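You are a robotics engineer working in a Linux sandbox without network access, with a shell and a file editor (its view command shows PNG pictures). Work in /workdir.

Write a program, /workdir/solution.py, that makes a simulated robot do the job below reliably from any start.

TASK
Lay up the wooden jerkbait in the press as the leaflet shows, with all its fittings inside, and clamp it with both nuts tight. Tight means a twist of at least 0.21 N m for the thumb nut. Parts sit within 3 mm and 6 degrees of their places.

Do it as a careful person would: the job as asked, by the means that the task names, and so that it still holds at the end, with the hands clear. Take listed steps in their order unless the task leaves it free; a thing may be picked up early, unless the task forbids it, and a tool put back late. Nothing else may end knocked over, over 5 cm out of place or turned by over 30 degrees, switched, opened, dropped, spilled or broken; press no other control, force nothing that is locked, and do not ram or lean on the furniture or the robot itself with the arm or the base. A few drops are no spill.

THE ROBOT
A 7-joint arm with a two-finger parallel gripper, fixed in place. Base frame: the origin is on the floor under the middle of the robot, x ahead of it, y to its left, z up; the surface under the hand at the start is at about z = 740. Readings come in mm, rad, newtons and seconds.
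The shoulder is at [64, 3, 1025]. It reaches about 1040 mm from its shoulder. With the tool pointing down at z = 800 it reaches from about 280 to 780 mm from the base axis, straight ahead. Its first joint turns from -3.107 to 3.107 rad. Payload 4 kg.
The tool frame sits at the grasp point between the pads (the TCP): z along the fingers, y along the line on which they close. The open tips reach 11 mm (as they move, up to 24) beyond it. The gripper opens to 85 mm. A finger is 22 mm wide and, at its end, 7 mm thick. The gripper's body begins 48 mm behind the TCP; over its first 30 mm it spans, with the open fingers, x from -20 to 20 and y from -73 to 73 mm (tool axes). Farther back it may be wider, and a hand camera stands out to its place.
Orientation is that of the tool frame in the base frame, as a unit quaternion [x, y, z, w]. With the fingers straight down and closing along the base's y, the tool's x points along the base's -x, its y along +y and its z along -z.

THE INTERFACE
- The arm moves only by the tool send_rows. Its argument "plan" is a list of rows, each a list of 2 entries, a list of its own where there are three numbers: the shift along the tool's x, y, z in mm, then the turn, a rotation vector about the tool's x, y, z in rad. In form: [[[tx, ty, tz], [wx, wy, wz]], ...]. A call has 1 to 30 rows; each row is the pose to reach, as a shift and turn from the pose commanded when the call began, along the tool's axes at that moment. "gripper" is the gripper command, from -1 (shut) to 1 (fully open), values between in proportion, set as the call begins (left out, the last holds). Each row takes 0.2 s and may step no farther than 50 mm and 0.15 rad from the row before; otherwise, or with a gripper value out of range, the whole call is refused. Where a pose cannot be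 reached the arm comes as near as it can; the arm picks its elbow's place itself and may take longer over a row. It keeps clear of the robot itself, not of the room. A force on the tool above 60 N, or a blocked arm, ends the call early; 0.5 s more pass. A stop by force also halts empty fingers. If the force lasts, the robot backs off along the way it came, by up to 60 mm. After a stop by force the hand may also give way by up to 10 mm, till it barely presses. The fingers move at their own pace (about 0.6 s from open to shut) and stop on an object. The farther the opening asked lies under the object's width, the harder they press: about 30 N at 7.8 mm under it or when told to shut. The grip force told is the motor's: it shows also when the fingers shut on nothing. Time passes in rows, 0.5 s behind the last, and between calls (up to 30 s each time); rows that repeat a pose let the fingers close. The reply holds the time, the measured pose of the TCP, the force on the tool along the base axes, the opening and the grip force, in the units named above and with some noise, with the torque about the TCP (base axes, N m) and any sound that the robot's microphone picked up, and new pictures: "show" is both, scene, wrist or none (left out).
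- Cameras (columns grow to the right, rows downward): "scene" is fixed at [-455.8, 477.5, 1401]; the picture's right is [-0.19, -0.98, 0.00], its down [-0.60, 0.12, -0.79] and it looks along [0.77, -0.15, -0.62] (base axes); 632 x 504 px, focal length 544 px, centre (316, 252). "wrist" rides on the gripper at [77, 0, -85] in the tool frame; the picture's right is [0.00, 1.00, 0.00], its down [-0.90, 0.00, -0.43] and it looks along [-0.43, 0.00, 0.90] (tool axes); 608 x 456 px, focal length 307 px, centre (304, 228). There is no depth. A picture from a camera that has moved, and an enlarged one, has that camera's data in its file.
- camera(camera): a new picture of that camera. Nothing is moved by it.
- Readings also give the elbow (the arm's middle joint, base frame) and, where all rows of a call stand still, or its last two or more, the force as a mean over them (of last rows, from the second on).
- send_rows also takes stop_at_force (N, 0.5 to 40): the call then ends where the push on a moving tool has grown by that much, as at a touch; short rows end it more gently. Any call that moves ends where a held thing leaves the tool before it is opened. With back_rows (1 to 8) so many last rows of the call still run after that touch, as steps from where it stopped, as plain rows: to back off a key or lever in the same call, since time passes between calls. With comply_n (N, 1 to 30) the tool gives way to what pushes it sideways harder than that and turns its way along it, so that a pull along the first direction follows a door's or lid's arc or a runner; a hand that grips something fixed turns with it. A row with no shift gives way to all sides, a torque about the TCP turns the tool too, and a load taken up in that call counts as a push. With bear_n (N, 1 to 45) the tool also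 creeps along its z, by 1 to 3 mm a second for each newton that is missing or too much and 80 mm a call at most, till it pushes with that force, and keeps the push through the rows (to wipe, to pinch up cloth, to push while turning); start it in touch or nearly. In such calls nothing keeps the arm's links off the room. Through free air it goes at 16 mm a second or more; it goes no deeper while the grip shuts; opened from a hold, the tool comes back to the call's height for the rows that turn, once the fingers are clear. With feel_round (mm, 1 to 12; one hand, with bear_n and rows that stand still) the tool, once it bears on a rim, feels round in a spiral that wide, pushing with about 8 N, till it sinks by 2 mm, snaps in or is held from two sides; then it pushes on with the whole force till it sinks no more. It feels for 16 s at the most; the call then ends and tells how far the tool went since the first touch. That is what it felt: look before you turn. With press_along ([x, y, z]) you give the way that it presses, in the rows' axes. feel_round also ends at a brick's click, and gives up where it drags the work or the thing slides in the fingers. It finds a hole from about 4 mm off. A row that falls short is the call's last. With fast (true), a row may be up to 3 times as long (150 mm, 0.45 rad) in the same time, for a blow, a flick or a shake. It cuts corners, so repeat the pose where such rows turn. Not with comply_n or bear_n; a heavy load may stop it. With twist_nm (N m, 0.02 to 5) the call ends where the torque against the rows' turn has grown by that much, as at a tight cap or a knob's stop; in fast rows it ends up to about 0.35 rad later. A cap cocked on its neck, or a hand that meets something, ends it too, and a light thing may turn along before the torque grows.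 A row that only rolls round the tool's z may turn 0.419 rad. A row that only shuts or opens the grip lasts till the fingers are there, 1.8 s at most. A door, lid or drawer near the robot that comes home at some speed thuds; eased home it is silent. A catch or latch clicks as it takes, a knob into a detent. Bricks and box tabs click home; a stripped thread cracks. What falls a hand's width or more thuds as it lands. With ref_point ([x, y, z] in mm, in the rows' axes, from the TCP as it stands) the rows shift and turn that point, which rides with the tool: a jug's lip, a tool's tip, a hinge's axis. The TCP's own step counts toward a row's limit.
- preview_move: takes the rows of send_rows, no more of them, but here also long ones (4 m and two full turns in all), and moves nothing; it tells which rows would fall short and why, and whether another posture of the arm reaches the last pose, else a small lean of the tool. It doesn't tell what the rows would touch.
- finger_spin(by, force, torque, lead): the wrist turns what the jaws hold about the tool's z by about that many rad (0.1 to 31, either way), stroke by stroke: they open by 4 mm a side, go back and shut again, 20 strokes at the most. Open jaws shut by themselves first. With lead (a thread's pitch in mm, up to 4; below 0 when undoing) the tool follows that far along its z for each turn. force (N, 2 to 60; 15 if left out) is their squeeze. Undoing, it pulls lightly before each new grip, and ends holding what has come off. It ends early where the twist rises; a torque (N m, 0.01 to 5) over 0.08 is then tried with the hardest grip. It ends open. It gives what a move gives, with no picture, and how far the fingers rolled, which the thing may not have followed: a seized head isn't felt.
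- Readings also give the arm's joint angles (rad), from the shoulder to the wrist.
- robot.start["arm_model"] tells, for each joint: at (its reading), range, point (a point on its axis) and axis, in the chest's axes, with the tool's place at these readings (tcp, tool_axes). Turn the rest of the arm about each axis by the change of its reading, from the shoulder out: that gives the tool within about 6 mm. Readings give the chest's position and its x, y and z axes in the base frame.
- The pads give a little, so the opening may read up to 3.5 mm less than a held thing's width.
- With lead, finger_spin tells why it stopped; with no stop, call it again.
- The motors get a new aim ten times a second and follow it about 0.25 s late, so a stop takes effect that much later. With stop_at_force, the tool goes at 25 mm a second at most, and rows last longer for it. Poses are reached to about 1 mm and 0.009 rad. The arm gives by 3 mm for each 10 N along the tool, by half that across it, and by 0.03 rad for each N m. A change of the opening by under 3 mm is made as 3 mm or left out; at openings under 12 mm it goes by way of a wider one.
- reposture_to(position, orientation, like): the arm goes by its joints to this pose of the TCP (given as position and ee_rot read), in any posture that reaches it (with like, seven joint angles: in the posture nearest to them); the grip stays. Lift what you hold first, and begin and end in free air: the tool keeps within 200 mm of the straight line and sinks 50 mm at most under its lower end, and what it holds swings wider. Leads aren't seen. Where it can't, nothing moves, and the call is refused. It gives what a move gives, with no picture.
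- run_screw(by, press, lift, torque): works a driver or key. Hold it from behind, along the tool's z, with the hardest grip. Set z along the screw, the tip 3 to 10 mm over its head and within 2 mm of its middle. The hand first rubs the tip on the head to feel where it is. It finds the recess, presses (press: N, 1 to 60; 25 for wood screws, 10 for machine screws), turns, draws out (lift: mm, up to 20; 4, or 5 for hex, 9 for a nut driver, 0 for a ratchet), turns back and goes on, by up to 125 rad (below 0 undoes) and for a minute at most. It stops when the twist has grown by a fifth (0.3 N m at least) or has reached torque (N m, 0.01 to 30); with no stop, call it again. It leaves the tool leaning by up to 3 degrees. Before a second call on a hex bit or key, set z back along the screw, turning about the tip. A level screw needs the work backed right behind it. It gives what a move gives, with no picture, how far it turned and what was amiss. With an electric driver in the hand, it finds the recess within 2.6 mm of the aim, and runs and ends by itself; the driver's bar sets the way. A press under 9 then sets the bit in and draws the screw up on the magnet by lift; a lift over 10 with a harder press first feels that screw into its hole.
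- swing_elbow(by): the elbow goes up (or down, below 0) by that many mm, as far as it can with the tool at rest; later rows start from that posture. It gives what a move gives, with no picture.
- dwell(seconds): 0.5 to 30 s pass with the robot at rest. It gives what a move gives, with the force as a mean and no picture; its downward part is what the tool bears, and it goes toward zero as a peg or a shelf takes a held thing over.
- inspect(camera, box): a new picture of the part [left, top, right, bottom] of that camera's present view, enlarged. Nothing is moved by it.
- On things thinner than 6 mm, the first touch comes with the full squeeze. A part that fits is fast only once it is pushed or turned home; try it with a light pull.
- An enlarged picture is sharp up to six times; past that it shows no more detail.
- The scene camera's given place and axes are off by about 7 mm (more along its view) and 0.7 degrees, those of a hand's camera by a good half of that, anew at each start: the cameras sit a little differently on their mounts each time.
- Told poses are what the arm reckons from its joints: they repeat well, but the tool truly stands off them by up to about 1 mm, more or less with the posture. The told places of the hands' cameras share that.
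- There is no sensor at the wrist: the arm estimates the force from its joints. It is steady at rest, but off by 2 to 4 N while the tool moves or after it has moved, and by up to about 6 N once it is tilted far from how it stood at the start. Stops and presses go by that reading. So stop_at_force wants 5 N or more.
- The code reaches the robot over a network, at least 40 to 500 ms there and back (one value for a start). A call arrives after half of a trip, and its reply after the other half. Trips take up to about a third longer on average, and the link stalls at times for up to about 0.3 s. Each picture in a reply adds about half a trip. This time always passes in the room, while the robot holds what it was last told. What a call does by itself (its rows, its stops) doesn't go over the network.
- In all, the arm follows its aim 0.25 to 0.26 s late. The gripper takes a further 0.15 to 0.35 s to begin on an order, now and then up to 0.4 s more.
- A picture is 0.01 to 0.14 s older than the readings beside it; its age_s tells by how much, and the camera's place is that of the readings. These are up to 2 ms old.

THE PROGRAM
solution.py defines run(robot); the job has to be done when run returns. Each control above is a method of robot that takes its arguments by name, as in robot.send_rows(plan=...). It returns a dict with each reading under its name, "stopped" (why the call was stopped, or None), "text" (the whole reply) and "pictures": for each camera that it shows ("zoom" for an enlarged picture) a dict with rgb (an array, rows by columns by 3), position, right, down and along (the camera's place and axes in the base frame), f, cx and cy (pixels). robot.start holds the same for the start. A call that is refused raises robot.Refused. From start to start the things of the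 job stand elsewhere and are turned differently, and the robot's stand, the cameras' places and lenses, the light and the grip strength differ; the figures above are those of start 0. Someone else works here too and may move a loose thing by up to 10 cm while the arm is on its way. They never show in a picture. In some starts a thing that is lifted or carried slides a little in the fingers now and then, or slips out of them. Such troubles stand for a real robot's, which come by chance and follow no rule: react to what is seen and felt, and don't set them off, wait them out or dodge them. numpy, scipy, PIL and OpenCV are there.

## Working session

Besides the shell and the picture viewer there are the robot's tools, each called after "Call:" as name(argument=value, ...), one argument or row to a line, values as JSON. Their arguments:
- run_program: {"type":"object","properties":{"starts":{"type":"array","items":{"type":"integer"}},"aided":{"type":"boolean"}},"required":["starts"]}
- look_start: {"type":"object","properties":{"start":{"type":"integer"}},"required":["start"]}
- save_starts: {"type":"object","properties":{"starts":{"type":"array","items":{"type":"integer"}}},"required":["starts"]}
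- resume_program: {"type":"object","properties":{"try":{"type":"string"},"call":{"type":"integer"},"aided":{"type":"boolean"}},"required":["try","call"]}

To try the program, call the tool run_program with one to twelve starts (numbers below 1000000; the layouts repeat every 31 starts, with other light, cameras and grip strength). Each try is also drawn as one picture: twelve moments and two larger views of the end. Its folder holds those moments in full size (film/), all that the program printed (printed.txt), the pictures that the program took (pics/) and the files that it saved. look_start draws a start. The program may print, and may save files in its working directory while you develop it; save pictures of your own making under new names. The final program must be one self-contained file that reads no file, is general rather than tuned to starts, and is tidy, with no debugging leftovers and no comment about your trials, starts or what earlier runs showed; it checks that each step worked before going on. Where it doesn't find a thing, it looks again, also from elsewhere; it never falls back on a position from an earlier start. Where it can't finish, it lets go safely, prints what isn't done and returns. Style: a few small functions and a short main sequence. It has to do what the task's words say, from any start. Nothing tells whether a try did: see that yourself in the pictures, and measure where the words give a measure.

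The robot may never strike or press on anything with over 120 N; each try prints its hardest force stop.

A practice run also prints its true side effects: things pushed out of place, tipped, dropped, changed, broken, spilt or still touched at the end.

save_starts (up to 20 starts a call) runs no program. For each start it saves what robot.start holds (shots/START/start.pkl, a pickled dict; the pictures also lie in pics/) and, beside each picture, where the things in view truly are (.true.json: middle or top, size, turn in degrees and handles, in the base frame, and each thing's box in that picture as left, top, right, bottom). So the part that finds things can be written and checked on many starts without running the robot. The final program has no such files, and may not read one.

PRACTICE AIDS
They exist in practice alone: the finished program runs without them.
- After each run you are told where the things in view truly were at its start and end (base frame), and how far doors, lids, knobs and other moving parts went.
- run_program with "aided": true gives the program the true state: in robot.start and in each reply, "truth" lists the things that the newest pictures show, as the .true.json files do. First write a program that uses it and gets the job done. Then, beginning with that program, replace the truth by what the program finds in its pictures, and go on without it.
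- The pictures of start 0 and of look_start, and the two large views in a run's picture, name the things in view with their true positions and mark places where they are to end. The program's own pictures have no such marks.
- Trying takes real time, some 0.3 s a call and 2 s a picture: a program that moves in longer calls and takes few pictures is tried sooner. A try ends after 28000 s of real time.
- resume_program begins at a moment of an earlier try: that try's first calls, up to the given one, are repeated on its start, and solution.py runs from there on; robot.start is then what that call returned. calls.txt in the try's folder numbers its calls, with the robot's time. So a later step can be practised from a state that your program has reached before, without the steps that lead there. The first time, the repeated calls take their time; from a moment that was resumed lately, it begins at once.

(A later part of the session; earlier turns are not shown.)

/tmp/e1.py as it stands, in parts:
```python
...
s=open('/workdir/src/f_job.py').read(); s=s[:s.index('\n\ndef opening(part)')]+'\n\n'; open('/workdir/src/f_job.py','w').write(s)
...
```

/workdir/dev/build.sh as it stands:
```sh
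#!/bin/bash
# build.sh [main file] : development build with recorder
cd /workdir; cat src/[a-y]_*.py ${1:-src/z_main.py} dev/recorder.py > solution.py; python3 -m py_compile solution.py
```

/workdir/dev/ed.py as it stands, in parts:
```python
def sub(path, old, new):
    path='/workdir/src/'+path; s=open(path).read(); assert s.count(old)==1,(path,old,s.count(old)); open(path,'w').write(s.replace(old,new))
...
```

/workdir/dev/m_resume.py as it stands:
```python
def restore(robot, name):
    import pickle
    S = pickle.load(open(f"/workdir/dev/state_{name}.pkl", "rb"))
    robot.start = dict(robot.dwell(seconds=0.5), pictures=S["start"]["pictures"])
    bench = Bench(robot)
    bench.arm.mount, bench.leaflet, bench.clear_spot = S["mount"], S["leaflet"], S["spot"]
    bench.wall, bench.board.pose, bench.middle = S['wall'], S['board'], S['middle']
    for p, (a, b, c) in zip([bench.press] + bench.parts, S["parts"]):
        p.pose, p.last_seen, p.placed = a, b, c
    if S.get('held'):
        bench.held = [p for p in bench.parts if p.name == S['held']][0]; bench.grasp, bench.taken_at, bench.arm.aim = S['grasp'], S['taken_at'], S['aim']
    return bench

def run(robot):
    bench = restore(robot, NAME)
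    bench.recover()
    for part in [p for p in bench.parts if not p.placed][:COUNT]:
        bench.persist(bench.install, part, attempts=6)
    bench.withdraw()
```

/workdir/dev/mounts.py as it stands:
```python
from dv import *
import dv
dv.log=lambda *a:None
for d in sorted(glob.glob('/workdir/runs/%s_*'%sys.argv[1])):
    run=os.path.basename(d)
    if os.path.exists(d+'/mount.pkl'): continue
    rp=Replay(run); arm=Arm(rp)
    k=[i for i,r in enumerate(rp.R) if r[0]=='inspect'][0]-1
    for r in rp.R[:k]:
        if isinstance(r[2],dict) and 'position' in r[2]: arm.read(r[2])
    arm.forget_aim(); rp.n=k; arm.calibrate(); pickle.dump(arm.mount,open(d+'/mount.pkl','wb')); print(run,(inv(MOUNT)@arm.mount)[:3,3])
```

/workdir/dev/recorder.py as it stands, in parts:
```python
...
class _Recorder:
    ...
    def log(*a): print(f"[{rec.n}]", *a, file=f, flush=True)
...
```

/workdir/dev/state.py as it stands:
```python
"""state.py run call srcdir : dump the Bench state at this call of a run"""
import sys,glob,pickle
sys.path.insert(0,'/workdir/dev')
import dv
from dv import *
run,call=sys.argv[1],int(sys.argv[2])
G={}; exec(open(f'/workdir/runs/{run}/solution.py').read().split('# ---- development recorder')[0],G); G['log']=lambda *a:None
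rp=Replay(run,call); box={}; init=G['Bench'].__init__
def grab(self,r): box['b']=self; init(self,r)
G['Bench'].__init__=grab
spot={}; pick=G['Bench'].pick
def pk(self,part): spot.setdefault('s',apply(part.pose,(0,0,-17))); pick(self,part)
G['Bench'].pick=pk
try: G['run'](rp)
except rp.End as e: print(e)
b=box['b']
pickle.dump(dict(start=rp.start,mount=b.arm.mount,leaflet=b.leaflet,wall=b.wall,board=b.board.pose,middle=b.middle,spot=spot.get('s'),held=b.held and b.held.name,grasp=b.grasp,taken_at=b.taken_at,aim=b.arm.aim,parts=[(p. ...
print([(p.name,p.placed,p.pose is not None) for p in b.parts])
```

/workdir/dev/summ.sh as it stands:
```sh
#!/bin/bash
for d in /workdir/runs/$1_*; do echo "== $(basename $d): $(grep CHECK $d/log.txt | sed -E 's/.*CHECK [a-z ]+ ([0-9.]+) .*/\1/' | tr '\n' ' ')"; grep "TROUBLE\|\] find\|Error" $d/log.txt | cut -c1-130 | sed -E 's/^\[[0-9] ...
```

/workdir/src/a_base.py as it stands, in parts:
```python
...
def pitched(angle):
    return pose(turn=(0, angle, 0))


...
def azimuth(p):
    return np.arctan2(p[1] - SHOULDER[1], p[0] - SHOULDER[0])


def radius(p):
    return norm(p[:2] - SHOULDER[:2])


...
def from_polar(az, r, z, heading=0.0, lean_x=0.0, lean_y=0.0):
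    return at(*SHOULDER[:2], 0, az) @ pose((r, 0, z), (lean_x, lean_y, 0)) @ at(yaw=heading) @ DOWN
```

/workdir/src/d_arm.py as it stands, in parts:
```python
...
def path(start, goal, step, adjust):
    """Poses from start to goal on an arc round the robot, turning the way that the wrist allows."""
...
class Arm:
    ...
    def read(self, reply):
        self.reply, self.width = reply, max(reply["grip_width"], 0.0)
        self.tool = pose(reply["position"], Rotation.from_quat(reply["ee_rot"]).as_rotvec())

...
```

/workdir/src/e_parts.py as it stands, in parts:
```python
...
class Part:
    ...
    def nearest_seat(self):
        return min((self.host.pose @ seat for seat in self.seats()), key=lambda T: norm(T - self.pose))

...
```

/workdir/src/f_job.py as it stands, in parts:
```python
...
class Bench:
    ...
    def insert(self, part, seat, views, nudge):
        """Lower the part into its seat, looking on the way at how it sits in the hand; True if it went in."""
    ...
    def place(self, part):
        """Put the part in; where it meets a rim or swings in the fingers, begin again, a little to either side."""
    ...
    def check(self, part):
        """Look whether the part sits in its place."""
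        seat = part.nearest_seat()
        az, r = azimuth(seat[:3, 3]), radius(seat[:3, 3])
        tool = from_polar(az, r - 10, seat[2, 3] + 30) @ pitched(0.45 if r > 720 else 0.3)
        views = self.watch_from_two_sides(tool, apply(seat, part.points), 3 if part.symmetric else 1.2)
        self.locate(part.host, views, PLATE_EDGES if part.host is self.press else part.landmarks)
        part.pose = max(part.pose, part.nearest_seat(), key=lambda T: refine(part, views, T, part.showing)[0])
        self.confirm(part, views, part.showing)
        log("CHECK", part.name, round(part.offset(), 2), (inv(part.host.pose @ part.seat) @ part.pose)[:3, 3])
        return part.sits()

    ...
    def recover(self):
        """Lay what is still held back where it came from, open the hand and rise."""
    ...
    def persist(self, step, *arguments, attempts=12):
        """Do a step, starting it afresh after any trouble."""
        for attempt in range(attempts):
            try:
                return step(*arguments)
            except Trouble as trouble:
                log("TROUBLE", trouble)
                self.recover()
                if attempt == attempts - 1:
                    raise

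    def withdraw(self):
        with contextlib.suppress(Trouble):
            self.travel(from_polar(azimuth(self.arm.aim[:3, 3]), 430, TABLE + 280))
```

View /workdir/dev/t1.png

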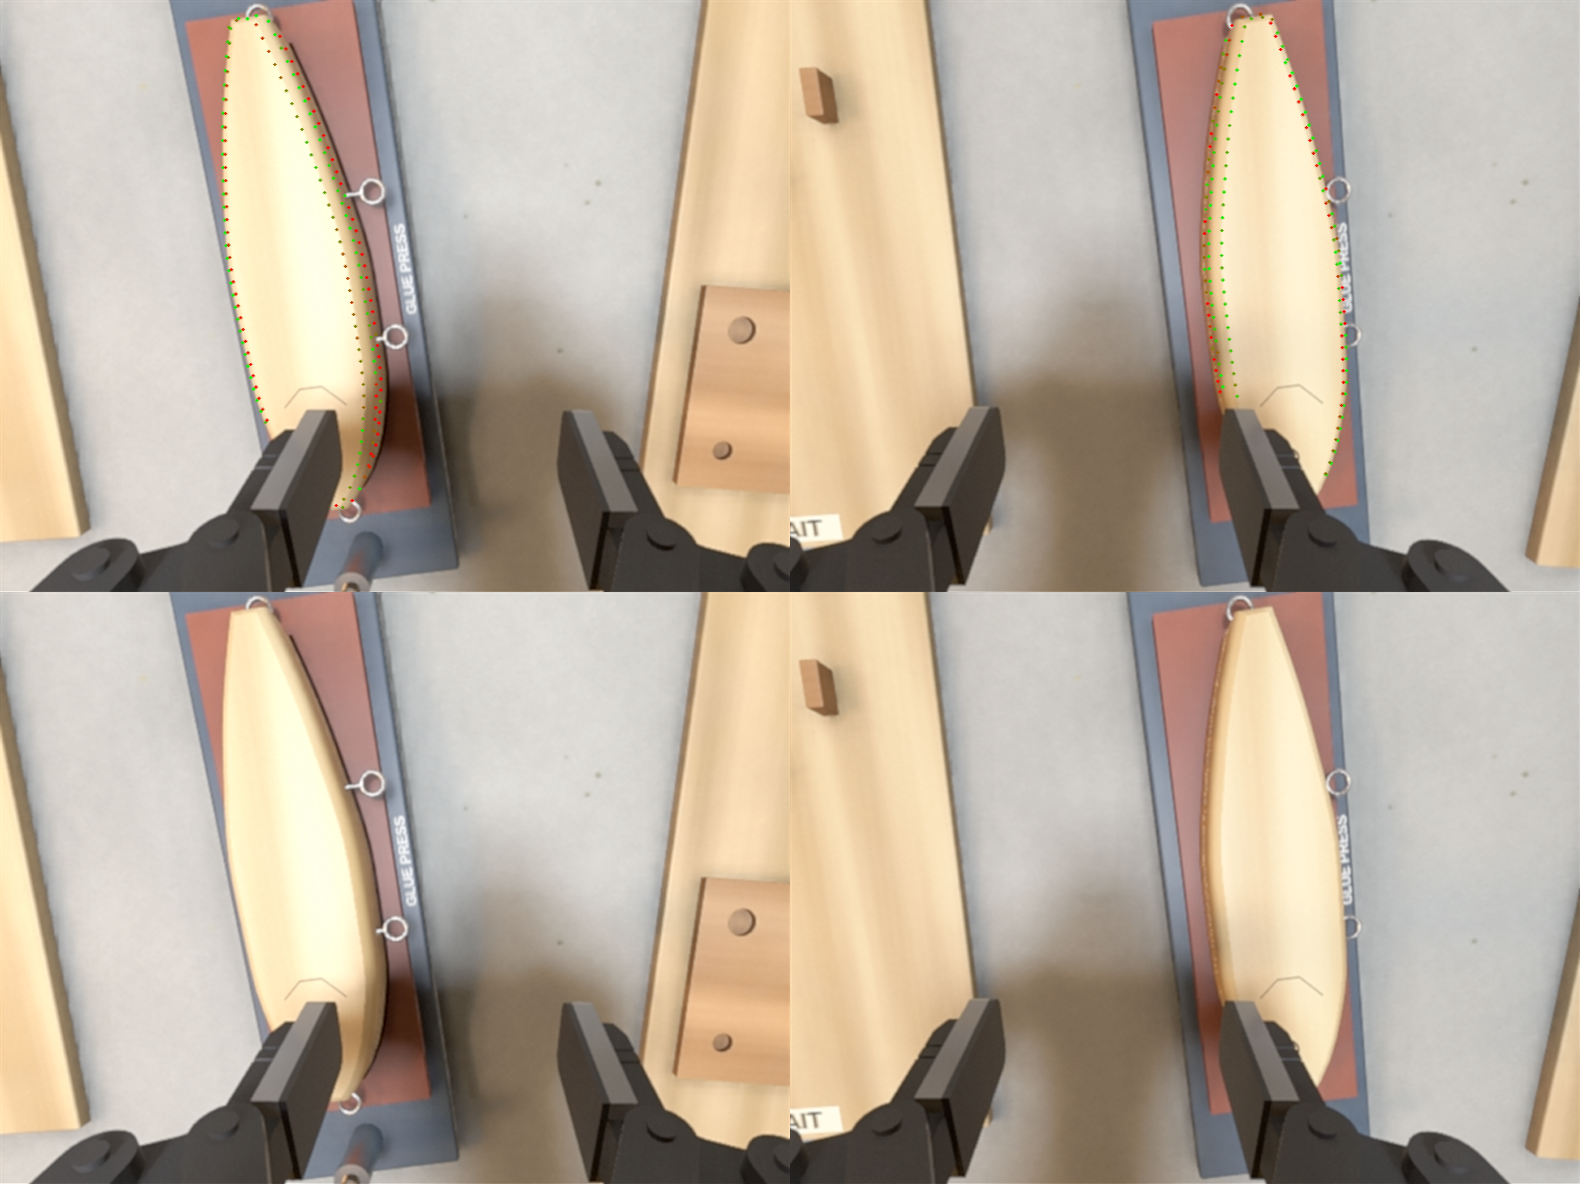

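```bash
cd /workdir && cp -r src src_old7 && cat dev/ed.py && python3 - <<'E'
import sys; sys.path.insert(0,'dev')
from ed import *
p='src/f_job.py'; s=open(p).read()
old='''        """Look whether the part sits in its place."""
        seat = part.nearest_seat()
        az, r = azimuth(seat[:3, 3]), radius(seat[:3, 3])
        tool = from_polar(az, r - 10, seat[2, 3] + 30) @ pitched(0.45 if r > 720 else 0.3)
'''
new='''        """Look whether the part sits in its place; after a miss, from farther off."""
        seat, back = part.nearest_seat(), 25 * (len(part.misses) % 3)
        az, r = azimuth(seat[:3, 3]), radius(seat[:3, 3])
        tool = from_polar(az, r - 10 - back, seat[2, 3] + 30 + back) @ pitched(0.45 if r > 720 else 0.3)
'''
assert old in s; open(p,'w').write(s.replace(old,new))
E
cd dev; [ -f state_039_start327_366.pkl ] || python3 state.py 039_start327 366 | tail -3
cat > /tmp/m.py <<'E'
NAME, COUNT = "039_start327_366", 1
E
sed -n '1,/^    return bench/p' m_resume.py >> /tmp/m.py
cat >> /tmp/m.py <<'E'

def run(robot):
    bench = restore(robot, NAME)
    plain = bench.parts[8]; T = plain.pose
    for k in (0, 1, 2):
        plain.pose, plain.misses = T, [np.zeros(3)] * k
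        try: bench.check(plain)
        except Trouble as e: log("T", e)
    bench.withdraw()
E
./build.sh /tmp/m.py
```

```text
def sub(path, old, new):
    path='/workdir/src/'+path; s=open(path).read(); assert s.count(old)==1,(path,old,s.count(old)); open(path,'w').write(s.replace(old,new))
def between(path, a, b, new):
    path='/workdir/src/'+path; s=open(path).read(); i=s.index(a); j=s.index(b,i); open(path,'w').write(s[:i]+new+s[j:])
end
[('grooved half', np.True_, True), ('wire harness', np.True_, True), ('medium weight', np.True_, True), ('large weight', np.True_, True), ('small weight', np.True_, True), ('rattle', np.True_, True), ('head dowel', np.True_, True), ('tail dowel', np.True_, True), ('plain half', np.False_, True), ('clamp bar', False, True), ('head nut', False, True), ('tail nut', False, True)]
```

Call:
resume_program(
  try="039_start327",
  call=366,
  aided=true,
)

```text
start 327: the program ran to its end; ended at 538 s after 14 calls; force stops 0; side effects: none; picture: runs/040_start327/film.png
truly, at the start (base frame, mm): glue press middle [444.0, 402.0, 777.0], turned 55.0 degrees; grooved lure half middle [193.0, 511.0, 757.0], turned -39.0 degrees; wire harness middle [289.0, 630.0, 762.0], turned -39.0 degrees; large lead weight middle [586.0, 289.0, 759.0], turned 136.0 degrees; medium lead weight middle [660.0, 328.0, 759.0], turned -176.0 degrees; small lead weight middle [570.0, 163.0, 761.0], turned -48.0 degrees; red rattle middle [702.0, 232.0, 759.0], turned -160.0 degrees; beech dowel middle [530.0, 208.0, 761.0], turned -48.0 degrees; beech dowel middle [722.0, 206.0, 759.0], turned -1.0 degrees; plain lure half middle [244.0, 574.0, 757.0], turned -39.0 degrees; clamp bar middle [732.0, 158.0, 763.0],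 turned -135.0 degrees; thumb nut middle [725.0, 274.0, 757.0], turned -116.0 degrees; thumb nut middle [672.0, 206.0, 757.0], turned -155.0 degrees; weights board middle [650.0, 202.0, 747.0], turned -48.0 degrees
truly, at the end (base frame, mm): glue press middle [444.0, 402.0, 777.0], turned 55.0 degrees; grooved lure half middle [444.0, 403.0, 763.0], turned 55.0 degrees; wire harness middle [457.0, 393.0, 770.0], turned 55.0 degrees; plain lure half middle [444.0, 403.0, 780.0], turned 54.0 degrees; clamp bar middle [732.0, 158.0, 763.0], turned -135.0 degrees; thumb nut middle [672.0, 206.0, 757.0], turned -155.0 degrees; jerkbait board middle [247.0, 577.0, 750.0], turned -39.0 degrees
calls 14 cpu 1
```

```bash
cd /workdir && cut -c1-150 runs/040_start327/log.txt; for k in "grooved half" "wire harness" "clamp bar" "head nut\|tail nut" "dowel" "weight" "rattle"; do echo "$k: $(grep -h -B1 "CHECK.*\($k\)" runs/039_*/log.txt | grep confirm | sed -E 's/.* ([0-9.]+) shift.*/\1/' | sort -n | head -6 | tr '\n' ' ')"; done; echo "all confirm lowest:"; grep -H "confirm" runs/039_*/log.txt | sed -E 's/runs\/039_start([0-9]+).log.txt:\[([0-9]+)\] +confirm ([a-z ]+) ([0-9.]+) shift.*colour (.*)/\4 \5 \1 \2 \3/' | awk '{print $1-$2, $3,$4,$5,$6}' | sort -n | head -24;  echo "host lowest:"; grep -H "host press" runs/039_*/log.txt | sed -E 's/runs\/039_start([0-9]+).log.txt:\[([0-9]+)\] +host ([a-z ]+) ([0-9.]+) .* shift.*/\4 \1 \2 \3/' | sort -n | head -12
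```

```text
[5]   host grooved half 0.12 0.11 shift [3.2  0.58 0.73] at [446.59 403.42 774.2 ] tilt 0.0
[5]   confirm plain half 0.49 shift [-0.1   0.32  0.45] at [443.63 403.37 773.83] tilt 0.0 colour 0.0
[5] CHECK plain half 0.71 [0.57 0.12 0.36]
[9]   host grooved half 0.1 0.11 shift [ 3.37  1.53 -0.18] at [446.77 404.36 773.29] tilt 0.0
[9]   confirm plain half 0.54 shift [-0.27  0.15  0.43] at [443.46 403.19 773.81] tilt 0.0 colour 0.0
[9] CHECK plain half 0.56 [0.33 0.16 0.34]
[13]   host grooved half 0.11 0.08 shift [-0.48  1.49 -0.42] at [442.91 404.32 773.06] tilt 0.0
[13]   confirm plain half 0.59 shift [ 0.19  0.25 -0.1 ] at [443.58 403.08 773.37] tilt 0.0 colour 0.0
[13] CHECK plain half 0.38 [ 0.31 -0.01 -0.1 ]
grooved half: 0.78 0.81 0.81 0.82 0.83 0.83 
wire harness: 0.52 0.55 0.55 0.55 0.56 0.56 
clamp bar: 0.63 0.66 0.66 0.68 0.69 0.73 
head nut\|tail nut: 0.65 0.67 0.69 0.71 0.72 0.75 
dowel: 0.64 0.7 0.75 0.76 0.77 0.78 
weight: 0.63 0.63 0.71 0.71 0.73 0.73 
rattle: 0.78 0.79 0.8 0.8 0.82 0.82 
all confirm lowest:
0.39 327 390 plain half
0.41 327 410 plain half
0.42 327 370 plain half
0.48 327 470 plain half
0.51 327 511 head nut
0.52 326 320 wire harness
0.53 333 472 plain half
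0.55 310 130 wire harness
0.55 310 366 wire harness
0.55 333 130 wire harness
0.55 335 79 grooved half
0.56 311 119 wire harness
0.56 326 130 wire harness
0.56 328 370 plain half
0.56 334 132 wire harness
0.56 334 363 wire harness
0.57 328 345 plain half
0.58 311 123 wire harness
0.58 318 105 wire harness
0.58 328 349 plain half
0.58 333 447 wire harness
0.58 333 476 plain half
0.59 311 381 wire harness
0.59 332 415 plain half
host lowest:
0.27 311 622 press
0.29 318 559 press
0.33 332 606 press
0.33 334 476 press
0.35 327 575 press
0.35 333 692 press
0.37 333 559 press
0.37 335 516 press
0.38 311 493 press
0.38 313 432 press
0.38 313 553 press
0.38 322 434 press
```

```bash
cd /workdir && python3 - <<'E'
import sys; sys.path.insert(0,'dev')
from ed import *
sub('f_job.py','''                log("TROUBLE", trouble)
                self.recover()
''','''                log("TROUBLE", trouble)
                print(f"Setback: {str(trouble).split(';')[0]}.")
                self.recover()
''')
E
dev/build.sh
```

```text
(no output)
```

Call:
run_program(
  starts=[343,345,346,347,350,352,355,360,361,362,368,369],
  aided=false,
)

```text
start 343: the program ran to its end; ended at 1228 s after 677 calls; force stops 0; side effects: none; picture: runs/041_start343/film.png
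truly, at the start (base frame, mm): glue press middle [330.0, 357.0, 777.0], turned 29.0 degrees; grooved lure half middle [78.0, 528.0, 757.0], turned -51.0 degrees; wire harness middle [197.0, 623.0, 762.0], turned -51.0 degrees; large lead weight middle [576.0, -9.0, 761.0], turned -46.0 degrees; medium lead weight middle [546.0, 146.0, 759.0], turned 118.0 degrees; small lead weight middle [465.0, 96.0, 759.0], turned -106.0 degrees; red rattle middle [614.0, 93.0, 759.0], turned 132.0 degrees; plain lure half middle [141.0, 578.0, 757.0], turned -51.0 degrees; clamp bar middle [644.0, -30.0, 763.0], turned 42.0 degrees; thumb nut middle [662.0, 107.0, 757.0], turned -132.0 degrees; thumb nut middle [643.0, 189.0, 757.0], turned -107.0 degrees; jerkbait board middle [144.0, 581.0, 750.0], turned -51.0 degrees
truly, at the end (base frame, mm): glue press middle [330.0, 357.0, 777.0], turned 29.0 degrees; grooved lure half middle [329.0, 358.0, 763.0], turned 29.0 degrees; wire harness middle [338.0, 343.0, 770.0], turned 29.0 degrees; plain lure half middle [330.0, 358.0, 780.0], turned 29.0 degrees; clamp bar middle [329.0, 357.0, 797.0], turned 29.0 degrees; thumb nut middle [212.0, 291.0, 813.0], turned -122.0 degrees; thumb nut middle [447.0, 423.0, 813.0], turned -97.0 degrees; jerkbait board middle [144.0, 581.0, 750.0], turned -51.0 degrees; jerkbait leaflet middle [606.0, 588.0, 873.0], turned -56.0 degrees
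The jerkbait is laid up and both nuts are tight.
calls 677 cpu 85

start 345: the program ran to its end; ended at 1264 s after 789 calls; force stops 0; side effects: none; picture: runs/041_start345/film.png
truly, at the start (base frame, mm): glue press middle [339.0, 594.0, 777.0], turned -113.0 degrees; grooved lure half middle [90.0, 709.0, 757.0], turned -41.0 degrees; wire harness middle [190.0, 824.0, 762.0], turned -41.0 degrees; large lead weight middle [599.0, 362.0, 759.0], turned 164.0 degrees; medium lead weight middle [639.0, 281.0, 759.0], turned 149.0 degrees; small lead weight middle [582.0, 319.0, 759.0], turned -48.0 degrees; red rattle middle [615.0, 249.0, 761.0], turned -45.0 degrees; beech dowel middle [613.0, 338.0, 759.0], turned -155.0 degrees; beech dowel middle [520.0, 358.0, 759.0], turned 41.0 degrees; plain lure half middle [143.0, 769.0, 757.0], turned -41.0 degrees; clamp bar middle [672.0, 228.0, 763.0], turned 45.0 degrees; thumb nut middle [618.0, 431.0, 757.0], turned -55.0 degrees; thumb nut middle [651.0, 320.0, 757.0], turned -45.0 degrees; weights board middle [608.0, 291.0, 747.0], turned -45.0 degrees
truly, at the end (base frame, mm): glue press middle [339.0, 594.0, 777.0], turned -113.0 degrees; grooved lure half middle [340.0, 594.0, 763.0], turned -113.0 degrees; wire harness middle [324.0, 601.0, 770.0], turned -113.0 degrees; plain lure half middle [341.0, 594.0, 780.0], turned -113.0 degrees; clamp bar middle [339.0, 593.0, 797.0], turned 67.0 degrees; thumb nut middle [286.0, 469.0, 813.0], turned -69.0 degrees; thumb nut middle [392.0, 718.0, 813.0], turned 17.0 degrees
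Setback: the head nut does not sit in its place.
The jerkbait is laid up and both nuts are tight.
calls 789 cpu 88

start 346: the program ran to its end; ended at 1169 s after 710 calls; force stops 0; side effects: none; picture: runs/041_start346/film.png
truly, at the start (base frame, mm): glue press middle [475.0, 323.0, 777.0], turned -124.0 degrees; grooved lure half middle [193.0, 453.0, 757.0], turned -59.0 degrees; wire harness middle [325.0, 531.0, 762.0], turned -59.0 degrees; large lead weight middle [729.0, 138.0, 759.0], turned -85.0 degrees; medium lead weight middle [547.0, 161.0, 759.0], turned -112.0 degrees; small lead weight middle [646.0, 137.0, 759.0], turned -155.0 degrees; red rattle middle [689.0, 135.0, 759.0], turned 93.0 degrees; beech dowel middle [663.0, 225.0, 753.0], turned -8.0 degrees; beech dowel middle [587.0, 179.0, 753.0], turned 166.0 degrees; plain lure half middle [262.0, 494.0, 757.0], turned -59.0 degrees; clamp bar middle [712.0, 36.0, 763.0], turned 44.0 degrees; thumb nut middle [638.0, 186.0, 757.0], turned -46.0 degrees; thumb nut middle [690.0, 77.0, 757.0], turned -34.0 degrees; weights board middle [650.0, 101.0, 747.0], turned -46.0 degrees; jerkbait board middle [266.0, 496.0, 750.0], turned -59.0 degrees
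truly, at the end (base frame, mm): glue press middle [476.0, 323.0, 777.0], turned -124.0 degrees; grooved lure half middle [477.0, 323.0, 763.0], turned -124.0 degrees; wire harness middle [463.0, 332.0, 770.0], turned -124.0 degrees; plain lure half middle [477.0, 323.0, 780.0], turned -124.0 degrees; clamp bar middle [476.0, 323.0, 797.0], turned 56.0 degrees; thumb nut middle [401.0, 211.0, 813.0], turned -80.0 degrees; jerkbait board middle [266.0, 496.0, 750.0], turned -59.0 degrees; weights board middle [650.0, 101.0, 747.0], turned -46.0 degrees; jerkbait leaflet middle [664.0, 560.0, 873.0], turned -51.0 degrees
The jerkbait is laid up and both nuts are tight.
calls 710 cpu 90

start 347: the program ran to its end; ended at 1326 s after 676 calls; force stops 0; side effects: none; picture: runs/041_start347/film.png
truly, at the start (base frame, mm): glue press middle [369.0, 416.0, 777.0], turned -5.0 degrees; grooved lure half middle [56.0, 601.0, 757.0], turned -47.0 degrees; wire harness middle [168.0, 705.0, 762.0], turned -47.0 degrees; large lead weight middle [533.0, 229.0, 759.0], turned 5.0 degrees; medium lead weight middle [628.0, 212.0, 759.0], turned 121.0 degrees; small lead weight middle [581.0, 221.0, 759.0], turned 42.0 degrees; red rattle middle [610.0, 161.0, 759.0], turned 20.0 degrees; beech dowel middle [655.0, 193.0, 759.0], turned 4.0 degrees; beech dowel middle [505.0, 250.0, 759.0], turned 84.0 degrees; plain lure half middle [115.0, 655.0, 757.0], turned -47.0 degrees; clamp bar middle [633.0, 114.0, 763.0], turned 43.0 degrees; thumb nut middle [609.0, 289.0, 757.0], turned -27.0 degrees; thumb nut middle [536.0, 298.0, 757.0], turned -62.0 degrees; weights board middle [572.0, 180.0, 747.0], turned -47.0 degrees; jerkbait leaflet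 middle [551.0, 705.0, 873.0], turned -53.0 degrees
truly, at the end (base frame, mm): glue press middle [368.0, 416.0, 777.0], turned -5.0 degrees; grooved lure half middle [368.0, 417.0, 763.0], turned -5.0 degrees; wire harness middle [368.0, 399.0, 770.0], turned -4.0 degrees; plain lure half middle [369.0, 417.0, 780.0], turned -5.0 degrees; clamp bar middle [368.0, 416.0, 797.0], turned -5.0 degrees; thumb nut middle [503.0, 405.0, 813.0], turned -53.0 degrees; thumb nut middle [234.0, 427.0, 813.0], turned -46.0 degrees; jerkbait board middle [118.0, 659.0, 750.0], turned -47.0 degrees
The jerkbait is laid up and both nuts are tight.
calls 676 cpu 89

start 350: the program ran to its end; ended at 1192 s after 669 calls; force stops 0; side effects: none; picture: runs/041_start350/film.png
truly, at the start (base frame, mm): glue press middle [412.0, 478.0, 777.0], turned 21.0 degrees; grooved lure half middle [150.0, 645.0, 757.0], turned -30.0 degrees; wire harness middle [226.0, 778.0, 762.0], turned -30.0 degrees; large lead weight middle [703.0, 274.0, 759.0], turned 103.0 degrees; medium lead weight middle [642.0, 243.0, 761.0], turned -52.0 degrees; small lead weight middle [649.0, 338.0, 759.0], turned -44.0 degrees; red rattle middle [573.0, 367.0, 759.0], turned -83.0 degrees; beech dowel middle [517.0, 292.0, 761.0], turned -48.0 degrees; beech dowel middle [597.0, 344.0, 759.0], turned 76.0 degrees; plain lure half middle [190.0, 715.0, 757.0], turned -30.0 degrees; clamp bar middle [697.0, 219.0, 763.0], turned 42.0 degrees; thumb nut middle [484.0, 320.0, 753.0], turned -149.0 degrees; thumb nut middle [622.0, 419.0, 757.0], turned -74.0 degrees
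truly, at the end (base frame, mm): glue press middle [412.0, 478.0, 777.0], turned 21.0 degrees; grooved lure half middle [412.0, 478.0, 763.0], turned 21.0 degrees; wire harness middle [419.0, 462.0, 770.0], turned 21.0 degrees; plain lure half middle [413.0, 478.0, 780.0], turned 21.0 degrees; clamp bar middle [412.0, 479.0, 797.0], turned 21.0 degrees; thumb nut middle [538.0, 526.0, 813.0], turned 5.0 degrees; thumb nut middle [286.0, 429.0, 813.0], turned -75.0 degrees; jerkbait board middle [192.0, 719.0, 750.0], turned -30.0 degrees
The jerkbait is laid up and both nuts are tight.
calls 669 cpu 86

start 352: the program ran to its end; ended at 1154 s after 757 calls; force stops 0; side effects: none; picture: runs/041_start352/film.png
truly, at the start (base frame, mm): glue press middle [334.0, 407.0, 777.0], turned -26.0 degrees; grooved lure half middle [-45.0, 607.0, 757.0], turned 155.0 degrees; wire harness middle [108.0, 708.0, 762.0], turned -29.0 degrees; large lead weight middle [582.0, 259.0, 759.0], turned -158.0 degrees; medium lead weight middle [688.0, 169.0, 759.0], turned 9.0 degrees; red rattle middle [609.0, 238.0, 759.0], turned 158.0 degrees; beech dowel middle [563.0, 230.0, 759.0], turned 154.0 degrees; plain lure half middle [72.0, 645.0, 757.0], turned -29.0 degrees; clamp bar middle [551.0, 51.0, 763.0], turned -43.0 degrees; thumb nut middle [532.0, 290.0, 757.0], turned -68.0 degrees; thumb nut middle [580.0, 200.0, 757.0], turned -43.0 degrees; jerkbait board middle [75.0, 649.0, 750.0], turned -29.0 degrees
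truly, at the end (base frame, mm): glue press middle [333.0, 408.0, 777.0], turned -26.0 degrees; grooved lure half middle [334.0, 409.0, 763.0], turned -26.0 degrees; wire harness middle [326.0, 393.0, 770.0], turned -26.0 degrees; plain lure half middle [334.0, 409.0, 780.0], turned -26.0 degrees; clamp bar middle [333.0, 408.0, 797.0], turned -26.0 degrees; thumb nut middle [212.0, 467.0, 813.0], turned -4.0 degrees; thumb nut middle [455.0, 348.0, 813.0], turned -19.0 degrees; jerkbait board middle [75.0, 649.0, 750.0], turned -29.0 degrees
Setback: the tail nut is not where I expected it.
The jerkbait is laid up and both nuts are tight.
calls 757 cpu 95

start 355: the program ran to its end; ended at 1316 s after 689 calls; force stops 0; side effects: none; picture: runs/041_start355/film.png
truly, at the start (base frame, mm): glue press middle [400.0, 390.0, 777.0], turned -115.0 degrees; grooved lure half middle [172.0, 492.0, 757.0], turned -43.0 degrees; wire harness middle [275.0, 603.0, 762.0], turned -43.0 degrees; large lead weight middle [745.0, 181.0, 759.0], turned 68.0 degrees; medium lead weight middle [621.0, 196.0, 759.0], turned -26.0 degrees; small lead weight middle [696.0, 190.0, 759.0], turned -138.0 degrees; red rattle middle [636.0, 277.0, 759.0], turned 112.0 degrees; beech dowel middle [533.0, 169.0, 759.0], turned -54.0 degrees; beech dowel middle [516.0, 138.0, 759.0], turned -92.0 degrees; plain lure half middle [226.0, 550.0, 757.0], turned -43.0 degrees; clamp bar middle [716.0, 46.0, 759.0], turned 129.0 degrees; thumb nut middle [653.0, 228.0, 757.0], turned -46.0 degrees; thumb nut middle [706.0, 149.0, 757.0], turned 48.0 degrees; jerkbait board middle [229.0, 554.0, 750.0], turned -43.0 degrees
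truly, at the end (base frame, mm): glue press middle [400.0, 390.0, 777.0], turned -115.0 degrees; grooved lure half middle [400.0, 389.0, 763.0], turned -115.0 degrees; wire harness middle [385.0, 397.0, 770.0], turned -115.0 degrees; plain lure half middle [401.0, 389.0, 780.0], turned -115.0 degrees; clamp bar middle [400.0, 390.0, 797.0], turned 64.0 degrees; thumb nut middle [458.0, 512.0, 813.0], turned -42.0 degrees; thumb nut middle [342.0, 268.0, 813.0], turned 44.0 degrees; jerkbait board middle [229.0, 554.0, 750.0], turned -43.0 degrees; jerkbait leaflet middle [704.0, 497.0, 873.0], turned -44.0 degrees
Setback: the clamp bar is not where I expected it.
The jerkbait is laid up and both nuts are tight.
calls 689 cpu 90

start 360: the program ran to its end; ended at 1128 s after 688 calls; force stops 0; side effects: none; picture: runs/041_start360/film.png
truly, at the start (base frame, mm): glue press middle [381.0, 325.0, 777.0], turned 146.0 degrees; grooved lure half middle [81.0, 479.0, 757.0], turned -47.0 degrees; wire harness middle [193.0, 582.0, 762.0], turned -47.0 degrees; large lead weight middle [492.0, 133.0, 759.0], turned 57.0 degrees; medium lead weight middle [639.0, 197.0, 759.0], turned 175.0 degrees; small lead weight middle [615.0, 124.0, 759.0], turned -62.0 degrees; red rattle middle [570.0, 186.0, 759.0], turned -105.0 degrees; beech dowel middle [572.0, -17.0, 758.0], turned -82.0 degrees; plain lure half middle [139.0, 533.0, 757.0], turned -47.0 degrees; clamp bar middle [680.0, 23.0, 763.0], turned 40.0 degrees; thumb nut middle [601.0, 226.0, 757.0], turned -6.0 degrees; thumb nut middle [683.0, 155.0, 757.0], turned 41.0 degrees; jerkbait board middle [143.0, 536.0, 750.0], turned -47.0 degrees
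truly, at the end (base frame, mm): glue press middle [380.0, 324.0, 777.0], turned 146.0 degrees; grooved lure half middle [381.0, 323.0, 763.0], turned 146.0 degrees; wire harness middle [390.0, 338.0, 770.0], turned 147.0 degrees; plain lure half middle [381.0, 323.0, 780.0], turned 147.0 degrees; clamp bar middle [381.0, 324.0, 797.0], turned -33.0 degrees; thumb nut middle [492.0, 249.0, 813.0], turned -23.0 degrees; thumb nut middle [267.0, 398.0, 813.0], turned 57.0 degrees; weights board middle [622.0, 92.0, 747.0], turned -50.0 degrees; jerkbait leaflet middle [658.0, 490.0, 873.0], turned -43.0 degrees
The jerkbait is laid up and both nuts are tight.
calls 688 cpu 88

start 361: the program ran to its end; ended at 1167 s after 721 calls; force stops 0; side effects: none; picture: runs/041_start361/film.png
truly, at the start (base frame, mm): glue press middle [378.0, 530.0, 777.0], turned 131.0 degrees; grooved lure half middle [97.0, 722.0, 757.0], turned -35.0 degrees; wire harness middle [185.0, 847.0, 762.0], turned -35.0 degrees; large lead weight middle [663.0, 291.0, 759.0], turned 31.0 degrees; medium lead weight middle [688.0, 312.0, 759.0], turned 88.0 degrees; small lead weight middle [562.0, 326.0, 759.0], turned 39.0 degrees; red rattle middle [624.0, 243.0, 761.0], turned -39.0 degrees; beech dowel middle [666.0, 334.0, 759.0], turned 94.0 degrees; beech dowel middle [632.0, 365.0, 759.0], turned 12.0 degrees; plain lure half middle [143.0, 787.0, 757.0], turned -35.0 degrees; clamp bar middle [683.0, 228.0, 763.0], turned 51.0 degrees; thumb nut middle [573.0, 399.0, 757.0], turned -121.0 degrees; thumb nut middle [618.0, 314.0, 757.0], turned -15.0 degrees; weights board middle [613.0, 285.0, 747.0], turned -39.0 degrees
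truly, at the end (base frame, mm): glue press middle [378.0, 529.0, 777.0], turned 131.0 degrees; grooved lure half middle [378.0, 530.0, 763.0], turned 131.0 degrees; wire harness middle [391.0, 541.0, 770.0], turned 131.0 degrees; plain lure half middle [378.0, 530.0, 780.0], turned 131.0 degrees; clamp bar middle [378.0, 529.0, 797.0], turned 131.0 degrees; thumb nut middle [289.0, 631.0, 813.0], turned -113.0 degrees; thumb nut middle [466.0, 428.0, 813.0], turned -58.0 degrees; weights board middle [613.0, 285.0, 747.0], turned -39.0 degrees
Setback: stopped in row 6: the held thing left the tool.
The jerkbait is laid up and both nuts are tight.
calls 721 cpu 92

start 362: the program ran to its end; ended at 1147 s after 790 calls; force stops 0; side effects: none; picture: runs/041_start362/film.png
truly, at the start (base frame, mm): glue press middle [437.0, 541.0, 777.0], turned 171.0 degrees; grooved lure half middle [120.0, 718.0, 757.0], turned -60.0 degrees; wire harness middle [252.0, 794.0, 762.0], turned -60.0 degrees; large lead weight middle [596.0, 366.0, 759.0], turned 59.0 degrees; medium lead weight middle [666.0, 348.0, 759.0], turned -86.0 degrees; small lead weight middle [512.0, 268.0, 759.0], turned 11.0 degrees; red rattle middle [586.0, 300.0, 759.0], turned -35.0 degrees; beech dowel middle [642.0, 245.0, 759.0], turned 83.0 degrees; beech dowel middle [680.0, 242.0, 759.0], turned -116.0 degrees; plain lure half middle [189.0, 758.0, 757.0], turned -60.0 degrees; clamp bar middle [704.0, 177.0, 763.0], turned 46.0 degrees; thumb nut middle [623.0, 324.0, 757.0], turned -44.0 degrees; thumb nut middle [705.0, 319.0, 757.0], turned 44.0 degrees
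truly, at the end (base frame, mm): glue press middle [437.0, 541.0, 777.0], turned 170.0 degrees; grooved lure half middle [437.0, 542.0, 763.0], turned 170.0 degrees; plain lure half middle [436.0, 542.0, 780.0], turned 170.0 degrees; clamp bar middle [437.0, 541.0, 797.0], turned -10.0 degrees; thumb nut middle [570.0, 519.0, 813.0], turned -56.0 degrees; thumb nut middle [304.0, 563.0, 813.0], turned 95.0 degrees; weights board middle [639.0, 239.0, 747.0], turned -44.0 degrees
Setback: stopped in row 4: the held thing left the tool.
Setback: stopped in row 9: the held thing left the tool.
Setback: stopped in row 4: the held thing left the tool.
The jerkbait is laid up and both nuts are tight.
calls 790 cpu 98

start 368: the program ran to its end; ended at 1431 s after 925 calls; force stops 0; side effects: none; picture: runs/041_start368/film.png
truly, at the start (base frame, mm): glue press middle [356.0, 419.0, 777.0], turned -147.0 degrees; grooved lure half middle [115.0, 549.0, 757.0], turned -44.0 degrees; wire harness middle [220.0, 660.0, 762.0], turned -44.0 degrees; large lead weight middle [537.0, 198.0, 747.0], turned -133.0 degrees; medium lead weight middle [665.0, 126.0, 759.0], turned -92.0 degrees; small lead weight middle [642.0, 162.0, 759.0], turned 107.0 degrees; red rattle middle [727.0, 177.0, 759.0], turned -154.0 degrees; beech dowel middle [593.0, 229.0, 759.0], turned 10.0 degrees; beech dowel middle [701.0, 159.0, 759.0], turned -10.0 degrees; plain lure half middle [170.0, 607.0, 757.0], turned -44.0 degrees; clamp bar middle [722.0, 68.0, 763.0], turned 51.0 degrees; thumb nut middle [629.0, 207.0, 757.0], turned -39.0 degrees; thumb nut middle [659.0, 245.0, 757.0], turned 172.0 degrees; weights board middle [652.0, 124.0, 747.0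], turned -39.0 degrees
truly, at the end (base frame, mm): glue press middle [356.0, 419.0, 777.0], turned -147.0 degrees; grooved lure half middle [357.0, 420.0, 763.0], turned -147.0 degrees; wire harness middle [347.0, 434.0, 770.0], turned -146.0 degrees; plain lure half middle [356.0, 421.0, 780.0], turned -147.0 degrees; clamp bar middle [356.0, 420.0, 797.0], turned 33.0 degrees; thumb nut middle [469.0, 493.0, 813.0], turned -57.0 degrees; thumb nut middle [244.0, 345.0, 813.0], turned -175.0 degrees; jerkbait board middle [174.0, 611.0, 750.0], turned -44.0 degrees; jerkbait leaflet middle [699.0, 523.0, 873.0], turned -53.0 degrees
Setback: stopped in row 10: the held thing left the tool.
Setback: the large weight is not where I expected it.
Setback: stopped in row 10: the held thing left the tool.
Setback: the small weight is not where I expected it.
Setback: the small weight is not where I expected it.
Setback: stopped in row 9: the held thing left the tool.
The jerkbait is laid up and both nuts are tight.
calls 925 cpu 113

start 369: the program ran to its end; ended at 1206 s after 672 calls; force stops 0; side effects: none; picture: runs/041_start369/film.png
truly, at the start (base frame, mm): glue press middle [439.0, 381.0, 777.0], turned 118.0 degrees; grooved lure half middle [54.0, 584.0, 757.0], turned 148.0 degrees; wire harness middle [226.0, 645.0, 762.0], turned -46.0 degrees; large lead weight middle [527.0, 203.0, 747.0], turned -135.0 degrees; medium lead weight middle [609.0, 118.0, 759.0], turned 115.0 degrees; small lead weight middle [512.0, 154.0, 759.0], turned -150.0 degrees; red rattle middle [691.0, 101.0, 759.0], turned -14.0 degrees; beech dowel middle [624.0, 139.0, 759.0], turned 52.0 degrees; beech dowel middle [604.0, 255.0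, 759.0], turned 47.0 degrees; plain lure half middle [174.0, 595.0, 757.0], turned -46.0 degrees; clamp bar middle [756.0, 101.0, 762.0], turned -135.0 degrees; thumb nut middle [578.0, 230.0, 757.0], turned 58.0 degrees; thumb nut middle [645.0, 214.0, 757.0], turned 173.0 degrees; weights board middle [612.0, 99.0, 747.0], turned -45.0 degrees
truly, at the end (base frame, mm): glue press middle [439.0, 381.0, 777.0], turned 118.0 degrees; grooved lure half middle [439.0, 382.0, 763.0], turned 118.0 degrees; wire harness middle [454.0, 390.0, 770.0], turned 118.0 degrees; plain lure half middle [439.0, 382.0, 780.0], turned 118.0 degrees; clamp bar middle [439.0, 382.0, 797.0], turned 118.0 degrees; thumb nut middle [502.0, 262.0, 813.0], turned 77.0 degrees; thumb nut middle [376.0, 501.0, 813.0], turned -177.0 degrees; weights board middle [612.0, 99.0, 747.0], turned -45.0 degrees; jerkbait leaflet middle [600.0, 572.0, 873.0], turned -39.0 degrees
The jerkbait is laid up and both nuts are tight.
calls 672 cpu 87
```

```bash
cd /workdir; dev/summ.sh 041 | grep -v "find press"; (cd dev; python3 mounts.py 041 >/dev/null 2>&1); grep -n "head nut\|caught" runs/041_start345/log.txt | cut -c1-150 | head -30
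```

```text
== 041_start343: 0.88 1.28 0.14 0.61 0.47 0.42 0.4 0.17 1.41 0.13 0.65 0.49 0.45 0.39 0.67 1.57 7.87 0.12 6.78 0.66 
== 041_start345: 1.18 0.64 0.23 0.34 0.13 0.23 0.43 0.33 0.69 0.27 0.32 0.1 0.23 0.47 0.56 1.84 6.44 0.88 6.56 0.96 
[480] TROUBLE the head nut does not sit in its place
== 041_start346: 1.28 0.72 0.36 0.59 0.37 0.43 0.54 0.25 0.97 0.38 0.59 0.35 0.44 0.52 0.77 1.84 6.65 0.81 6.81 0.78 
== 041_start347: 0.53 0.99 0.21 0.37 0.34 0.38 0.37 0.17 1.71 0.22 0.37 0.41 0.38 0.31 0.61 1.0 6.66 0.57 6.26 0.79 
== 041_start350: 1.0 0.63 0.4 0.23 0.61 0.48 0.3 0.48 0.64 0.46 0.32 0.66 0.47 0.31 0.89 1.82 6.97 0.55 7.15 0.54 
== 041_start352: 0.47 0.58 0.23 0.41 0.47 0.4 0.37 0.2 1.11 0.22 0.44 0.5 0.38 0.61 1.36 0.91 7.81 0.3 6.42 0.81 
[542] TROUBLE the tail nut is not where I expected it
[544] find tail nut [579.69 199.8  750.1 ]
== 041_start355: 0.8 0.75 0.18 0.42 0.06 0.37 0.38 0.43 0.87 0.24 0.42 0.12 0.26 0.35 1.07 0.58 6.25 1.01 7.47 0.86 
[375] TROUBLE the clamp bar is not where I expected it
[376] find clamp bar [718.58  40.34 749.14]
== 041_start360: 1.24 0.78 0.35 0.33 0.39 0.24 0.41 0.35 1.02 0.36 0.31 0.38 0.25 0.4 0.44 0.95 6.76 0.69 6.54 0.65 
== 041_start361: 1.03 1.04 0.3 0.12 0.55 0.29 0.34 0.91 1.08 0.33 0.12 0.56 0.35 0.42 0.6 0.6 6.84 0.49 6.67 0.96 
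[209] TROUBLE stopped in row 6: the held thing left the tool; the commanded pose is now the measured one
[210] find small weight [531.5 417.2 880.3]
== 041_start362: 0.82 1.02 0.57 0.58 0.62 0.58 0.58 0.12 1.58 0.57 0.62 0.64 0.53 0.68 1.57 0.28 7.46 0.44 7.71 0.18 
[84] TROUBLE stopped in row 4: the held thing left the tool; the commanded pose is now the measured one
[85] find grooved half [119.1 711.3 851. ]
[175] TROUBLE stopped in row 9: the held thing left the tool; the commanded pose is now the measured one
[176] find medium weight [523.7 493.4 881. ]
[611] TROUBLE stopped in row 4: the held thing left the tool; the commanded pose is now the measured one
[613] find tail nut [699.9 316.3 851.4]
== 041_start368: 0.81 0.89 0.29 0.46 0.19 0.14 0.07 0.22 1.02 0.29 0.52 0.19 0.17 0.08 0.87 0.92 6.65 1.11 7.75 0.08 
[145] TROUBLE stopped in row 10: the held thing left the tool; the commanded pose is now the measured one
[146] find medium weight [454.9 401.7 881.4]
[212] TROUBLE the large weight is not where I expected it
[213] find large weight [624.48  35.72 749.03]
[291] TROUBLE stopped in row 10: the held thing left the tool; the commanded pose is now the measured one
[292] find small weight [397.8 376.5 881.6]
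[327] TROUBLE the small weight is not where I expected it
[328] find small weight [397.8 376.5 881.6]
[363] TROUBLE the small weight is not where I expected it
[364] find small weight [397.8 376.5 881.6]
[440] TROUBLE stopped in row 9: the held thing left the tool; the commanded pose is now the measured one
[441] find rattle [564.8 361.5 880.8]
== 041_start369: 1.11 0.83 0.29 0.48 0.47 0.43 0.47 0.43 1.31 0.32 0.48 0.46 0.38 0.44 0.65 1.72 7.81 0.36 6.58 0.42 
16:[70] found head nut 0.59 [652.03 319.81 749.24] 0.07
194:[400] pick head nut [  0.5  673.36 779.14  -2.1   -0.2    0.06] grasp (array([-3.39, -3.39, 29.76]), 0.25)
195:[405]   confirm head nut 0.76 shift [-0.52  0.26  0.32] at [651.51 320.08 749.55] tilt 0.0 colour 0.0
197:[409]   confirm head nut 0.69 shift [-0.03 -0.44  1.33] at [651.48 319.64 750.88] tilt 0.0 colour 0.0
200:[414] place head nut [  1.14 787.17 842.5    0.03   0.01  -0.25]
204:[426] pick head nut [  1.53 707.98 781.64  -1.59  -0.2   -0.05] grasp (array([-4.15, -2.39, 29.76]), 0.25)
205:[431]   confirm head nut 0.7 shift [ 0.67 -0.69 -1.18] at [ 91.68 708.2  750.53] tilt 0.0 colour 0.0
207:[435]   confirm head nut 0.69 shift [ 0.19 -0.25  0.66] at [ 91.87 707.95 751.19] tilt 0.0 colour 0.0
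210:[440] place head nut [  1.14 786.12 843.73   0.03   0.01  -0.25]
214:[452] pick head nut [  1.53 705.3  779.77  -0.53  -0.11  -0.23] grasp (array([-3.39, -3.39, 29.76]), 0.25)
215:[457]   confirm head nut 0.84 shift [-0.35 -0.35 -0.62] at [ 90.31 708.99 749.44] tilt 0.0 colour 0.0
217:[461]   confirm head nut 0.77 shift [ 0.15 -0.03  0.25] at [ 90.46 708.96 749.68] tilt 0.0 colour 0.0
220:[466] place head nut [  1.14 786.28 844.     0.03   0.01  -0.25]
228:[478]   caught [ 0.54 -0.45  6.53] 0.021
229:[480] TROUBLE the head nut does not sit in its place
231:[485]   confirm head nut 0.82 shift [0.51 0.19 0.11] at [392.56 717.77 812.59] tilt 0.0 colour 0.0
232:[485] CHECK head nut 6.44 [-0.27 -0.05  6.43]
265:[614]   confirm head nut 0.81 shift [-0.02  0.08 -0.87] at [392.47 717.8  804.82] tilt 0.0 colour 0.0
266:[614] CHECK head nut 0.88 [-0.07 -0.05 -0.87]
281:[640]   caught [-0.21 -0.35  7.  ] 0.018
```

```bash
cd /workdir && sed -n 194,230p runs/041_start345/log.txt | cut -c1-170; grep "leaflet\|wall" runs/041_start345/log.txt; cat dev/state.py
```

```text
[400] pick head nut [  0.5  673.36 779.14  -2.1   -0.2    0.06] grasp (array([-3.39, -3.39, 29.76]), 0.25)
[405]   confirm head nut 0.76 shift [-0.52  0.26  0.32] at [651.51 320.08 749.55] tilt 0.0 colour 0.0
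[408]   feel None short -0.04 [1.5, -1.4, -1.7]
[409]   confirm head nut 0.69 shift [-0.03 -0.44  1.33] at [651.48 319.64 750.88] tilt 0.0 colour 0.0
[411]   feel None short 0.13 [1.2, -0.4, -1.8]
[412]   width 28.1 40.8
[414] place head nut [  1.14 787.17 842.5    0.03   0.01  -0.25]
[418]   host press 0.61 0.54 shift [-0.54 -0.4   1.24] at [339.79 593.51 772.82] tilt 0.0
[419]   in hand 1.0 0.56 moved [-0.31 -0.02 -0.71] [-0.29 72.33  0.01]
[424]   feel None short 1.67 [0.0, -0.4, 2.3]
[426] pick head nut [  1.53 707.98 781.64  -1.59  -0.2   -0.05] grasp (array([-4.15, -2.39, 29.76]), 0.25)
[431]   confirm head nut 0.7 shift [ 0.67 -0.69 -1.18] at [ 91.68 708.2  750.53] tilt 0.0 colour 0.0
[434]   feel None short 0.63 [0.3, -0.8, -2.0]
[435]   confirm head nut 0.69 shift [ 0.19 -0.25  0.66] at [ 91.87 707.95 751.19] tilt 0.0 colour 0.0
[437]   feel None short 0.17 [0.1, -0.6, -1.2]
[438]   width 27.7 40.8
[440] place head nut [  1.14 786.12 843.73   0.03   0.01  -0.25]
[444]   host press 0.62 0.59 shift [-0.22 -0.07 -0.13] at [339.57 593.43 772.68] tilt 0.0
[445]   in hand 1.0 0.57 moved [-0.3   0.02  1.1 ] [ 0.19 22.64  0.05]
[450]   feel None short 0.41 [1.2, -1.1, -0.3]
[452] pick head nut [  1.53 705.3  779.77  -0.53  -0.11  -0.23] grasp (array([-3.39, -3.39, 29.76]), 0.25)
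[457]   confirm head nut 0.84 shift [-0.35 -0.35 -0.62] at [ 90.31 708.99 749.44] tilt 0.0 colour 0.0
[460]   feel None short -0.13 [-0.3, -0.4, -0.9]
[461]   confirm head nut 0.77 shift [ 0.15 -0.03  0.25] at [ 90.46 708.96 749.68] tilt 0.0 colour 0.0
[463]   feel None short 0.53 [0.6, 0.3, -1.2]
[464]   width 29.6 40.6
[466] place head nut [  1.14 786.28 844.     0.03   0.01  -0.25]
[470]   host press 0.6 0.56 shift [0.37 0.2  0.27] at [339.93 593.63 772.95] tilt 0.0
[471]   in hand 1.0 0.65 moved [-0.42  0.06  0.05] [ 0.46 -3.2   0.12]
[474]   in hand 1.0 0.66 moved [-0.35 -0.01  0.36] [ 0.17 -6.12  0.04]
[474]   host press 0.59 0.14 shift [-0.  0. -0.] at [339.93 593.63 772.95] tilt 0.0
[476]   feel None short -0.25 [1.1, 2.5, -1.2]
[477]   stroke 0.42 False 5.7 29.6 [ 1.15  1.27 -0.2 ]
[478]   in hand 1.0 0.66 moved [-0.02 -0.04  0.03] [ -0.34 -16.89  -0.11]
[478]   caught [ 0.54 -0.45  6.53] 0.021
[480] TROUBLE the head nut does not sit in its place
[485]   host press 0.31 0.3 shift [-0.48 -0.28  0.21] at [339.45 593.36 773.16] tilt 0.0
[51] wall [693.19 -15.55 740.08] [176.31 681.93  31.91] [155.12 277.71]
[55] leaflet 0.82 [551.55 707.12 743.07]
"""state.py run call srcdir : dump the Bench state at this call of a run"""
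import sys,glob,pickle
sys.path.insert(0,'/workdir/dev')
import dv
from dv import *
run,call=sys.argv[1],int(sys.argv[2])
G={}; exec(open(f'/workdir/runs/{run}/solution.py').read().split('# ---- development recorder')[0],G); G['log']=lambda *a:None
rp=Replay(run,call); box={}; init=G['Bench'].__init__
def grab(self,r): box['b']=self; init(self,r)
G['Bench'].__init__=grab
spot={}; pick=G['Bench'].pick
def pk(self,part): spot.setdefault('s',apply(part.pose,(0,0,-17))); pick(self,part)
G['Bench'].pick=pk
try: G['run'](rp)
except rp.End as e: print(e)
b=box['b']
pickle.dump(dict(start=rp.start,mount=b.arm.mount,leaflet=b.leaflet,wall=b.wall,board=b.board.pose,middle=b.middle,spot=spot.get('s'),held=b.held and b.held.name,grasp=b.grasp,taken_at=b.taken_at,aim=b.arm.aim,parts=[(p.pose,p.last_seen,p.placed) for p in [b.press]+b.parts]),open(f'/workdir/dev/state_{run}_{call}.pkl','wb'))
print([(p.name,p.placed,p.pose is not None) for p in b.parts])
```

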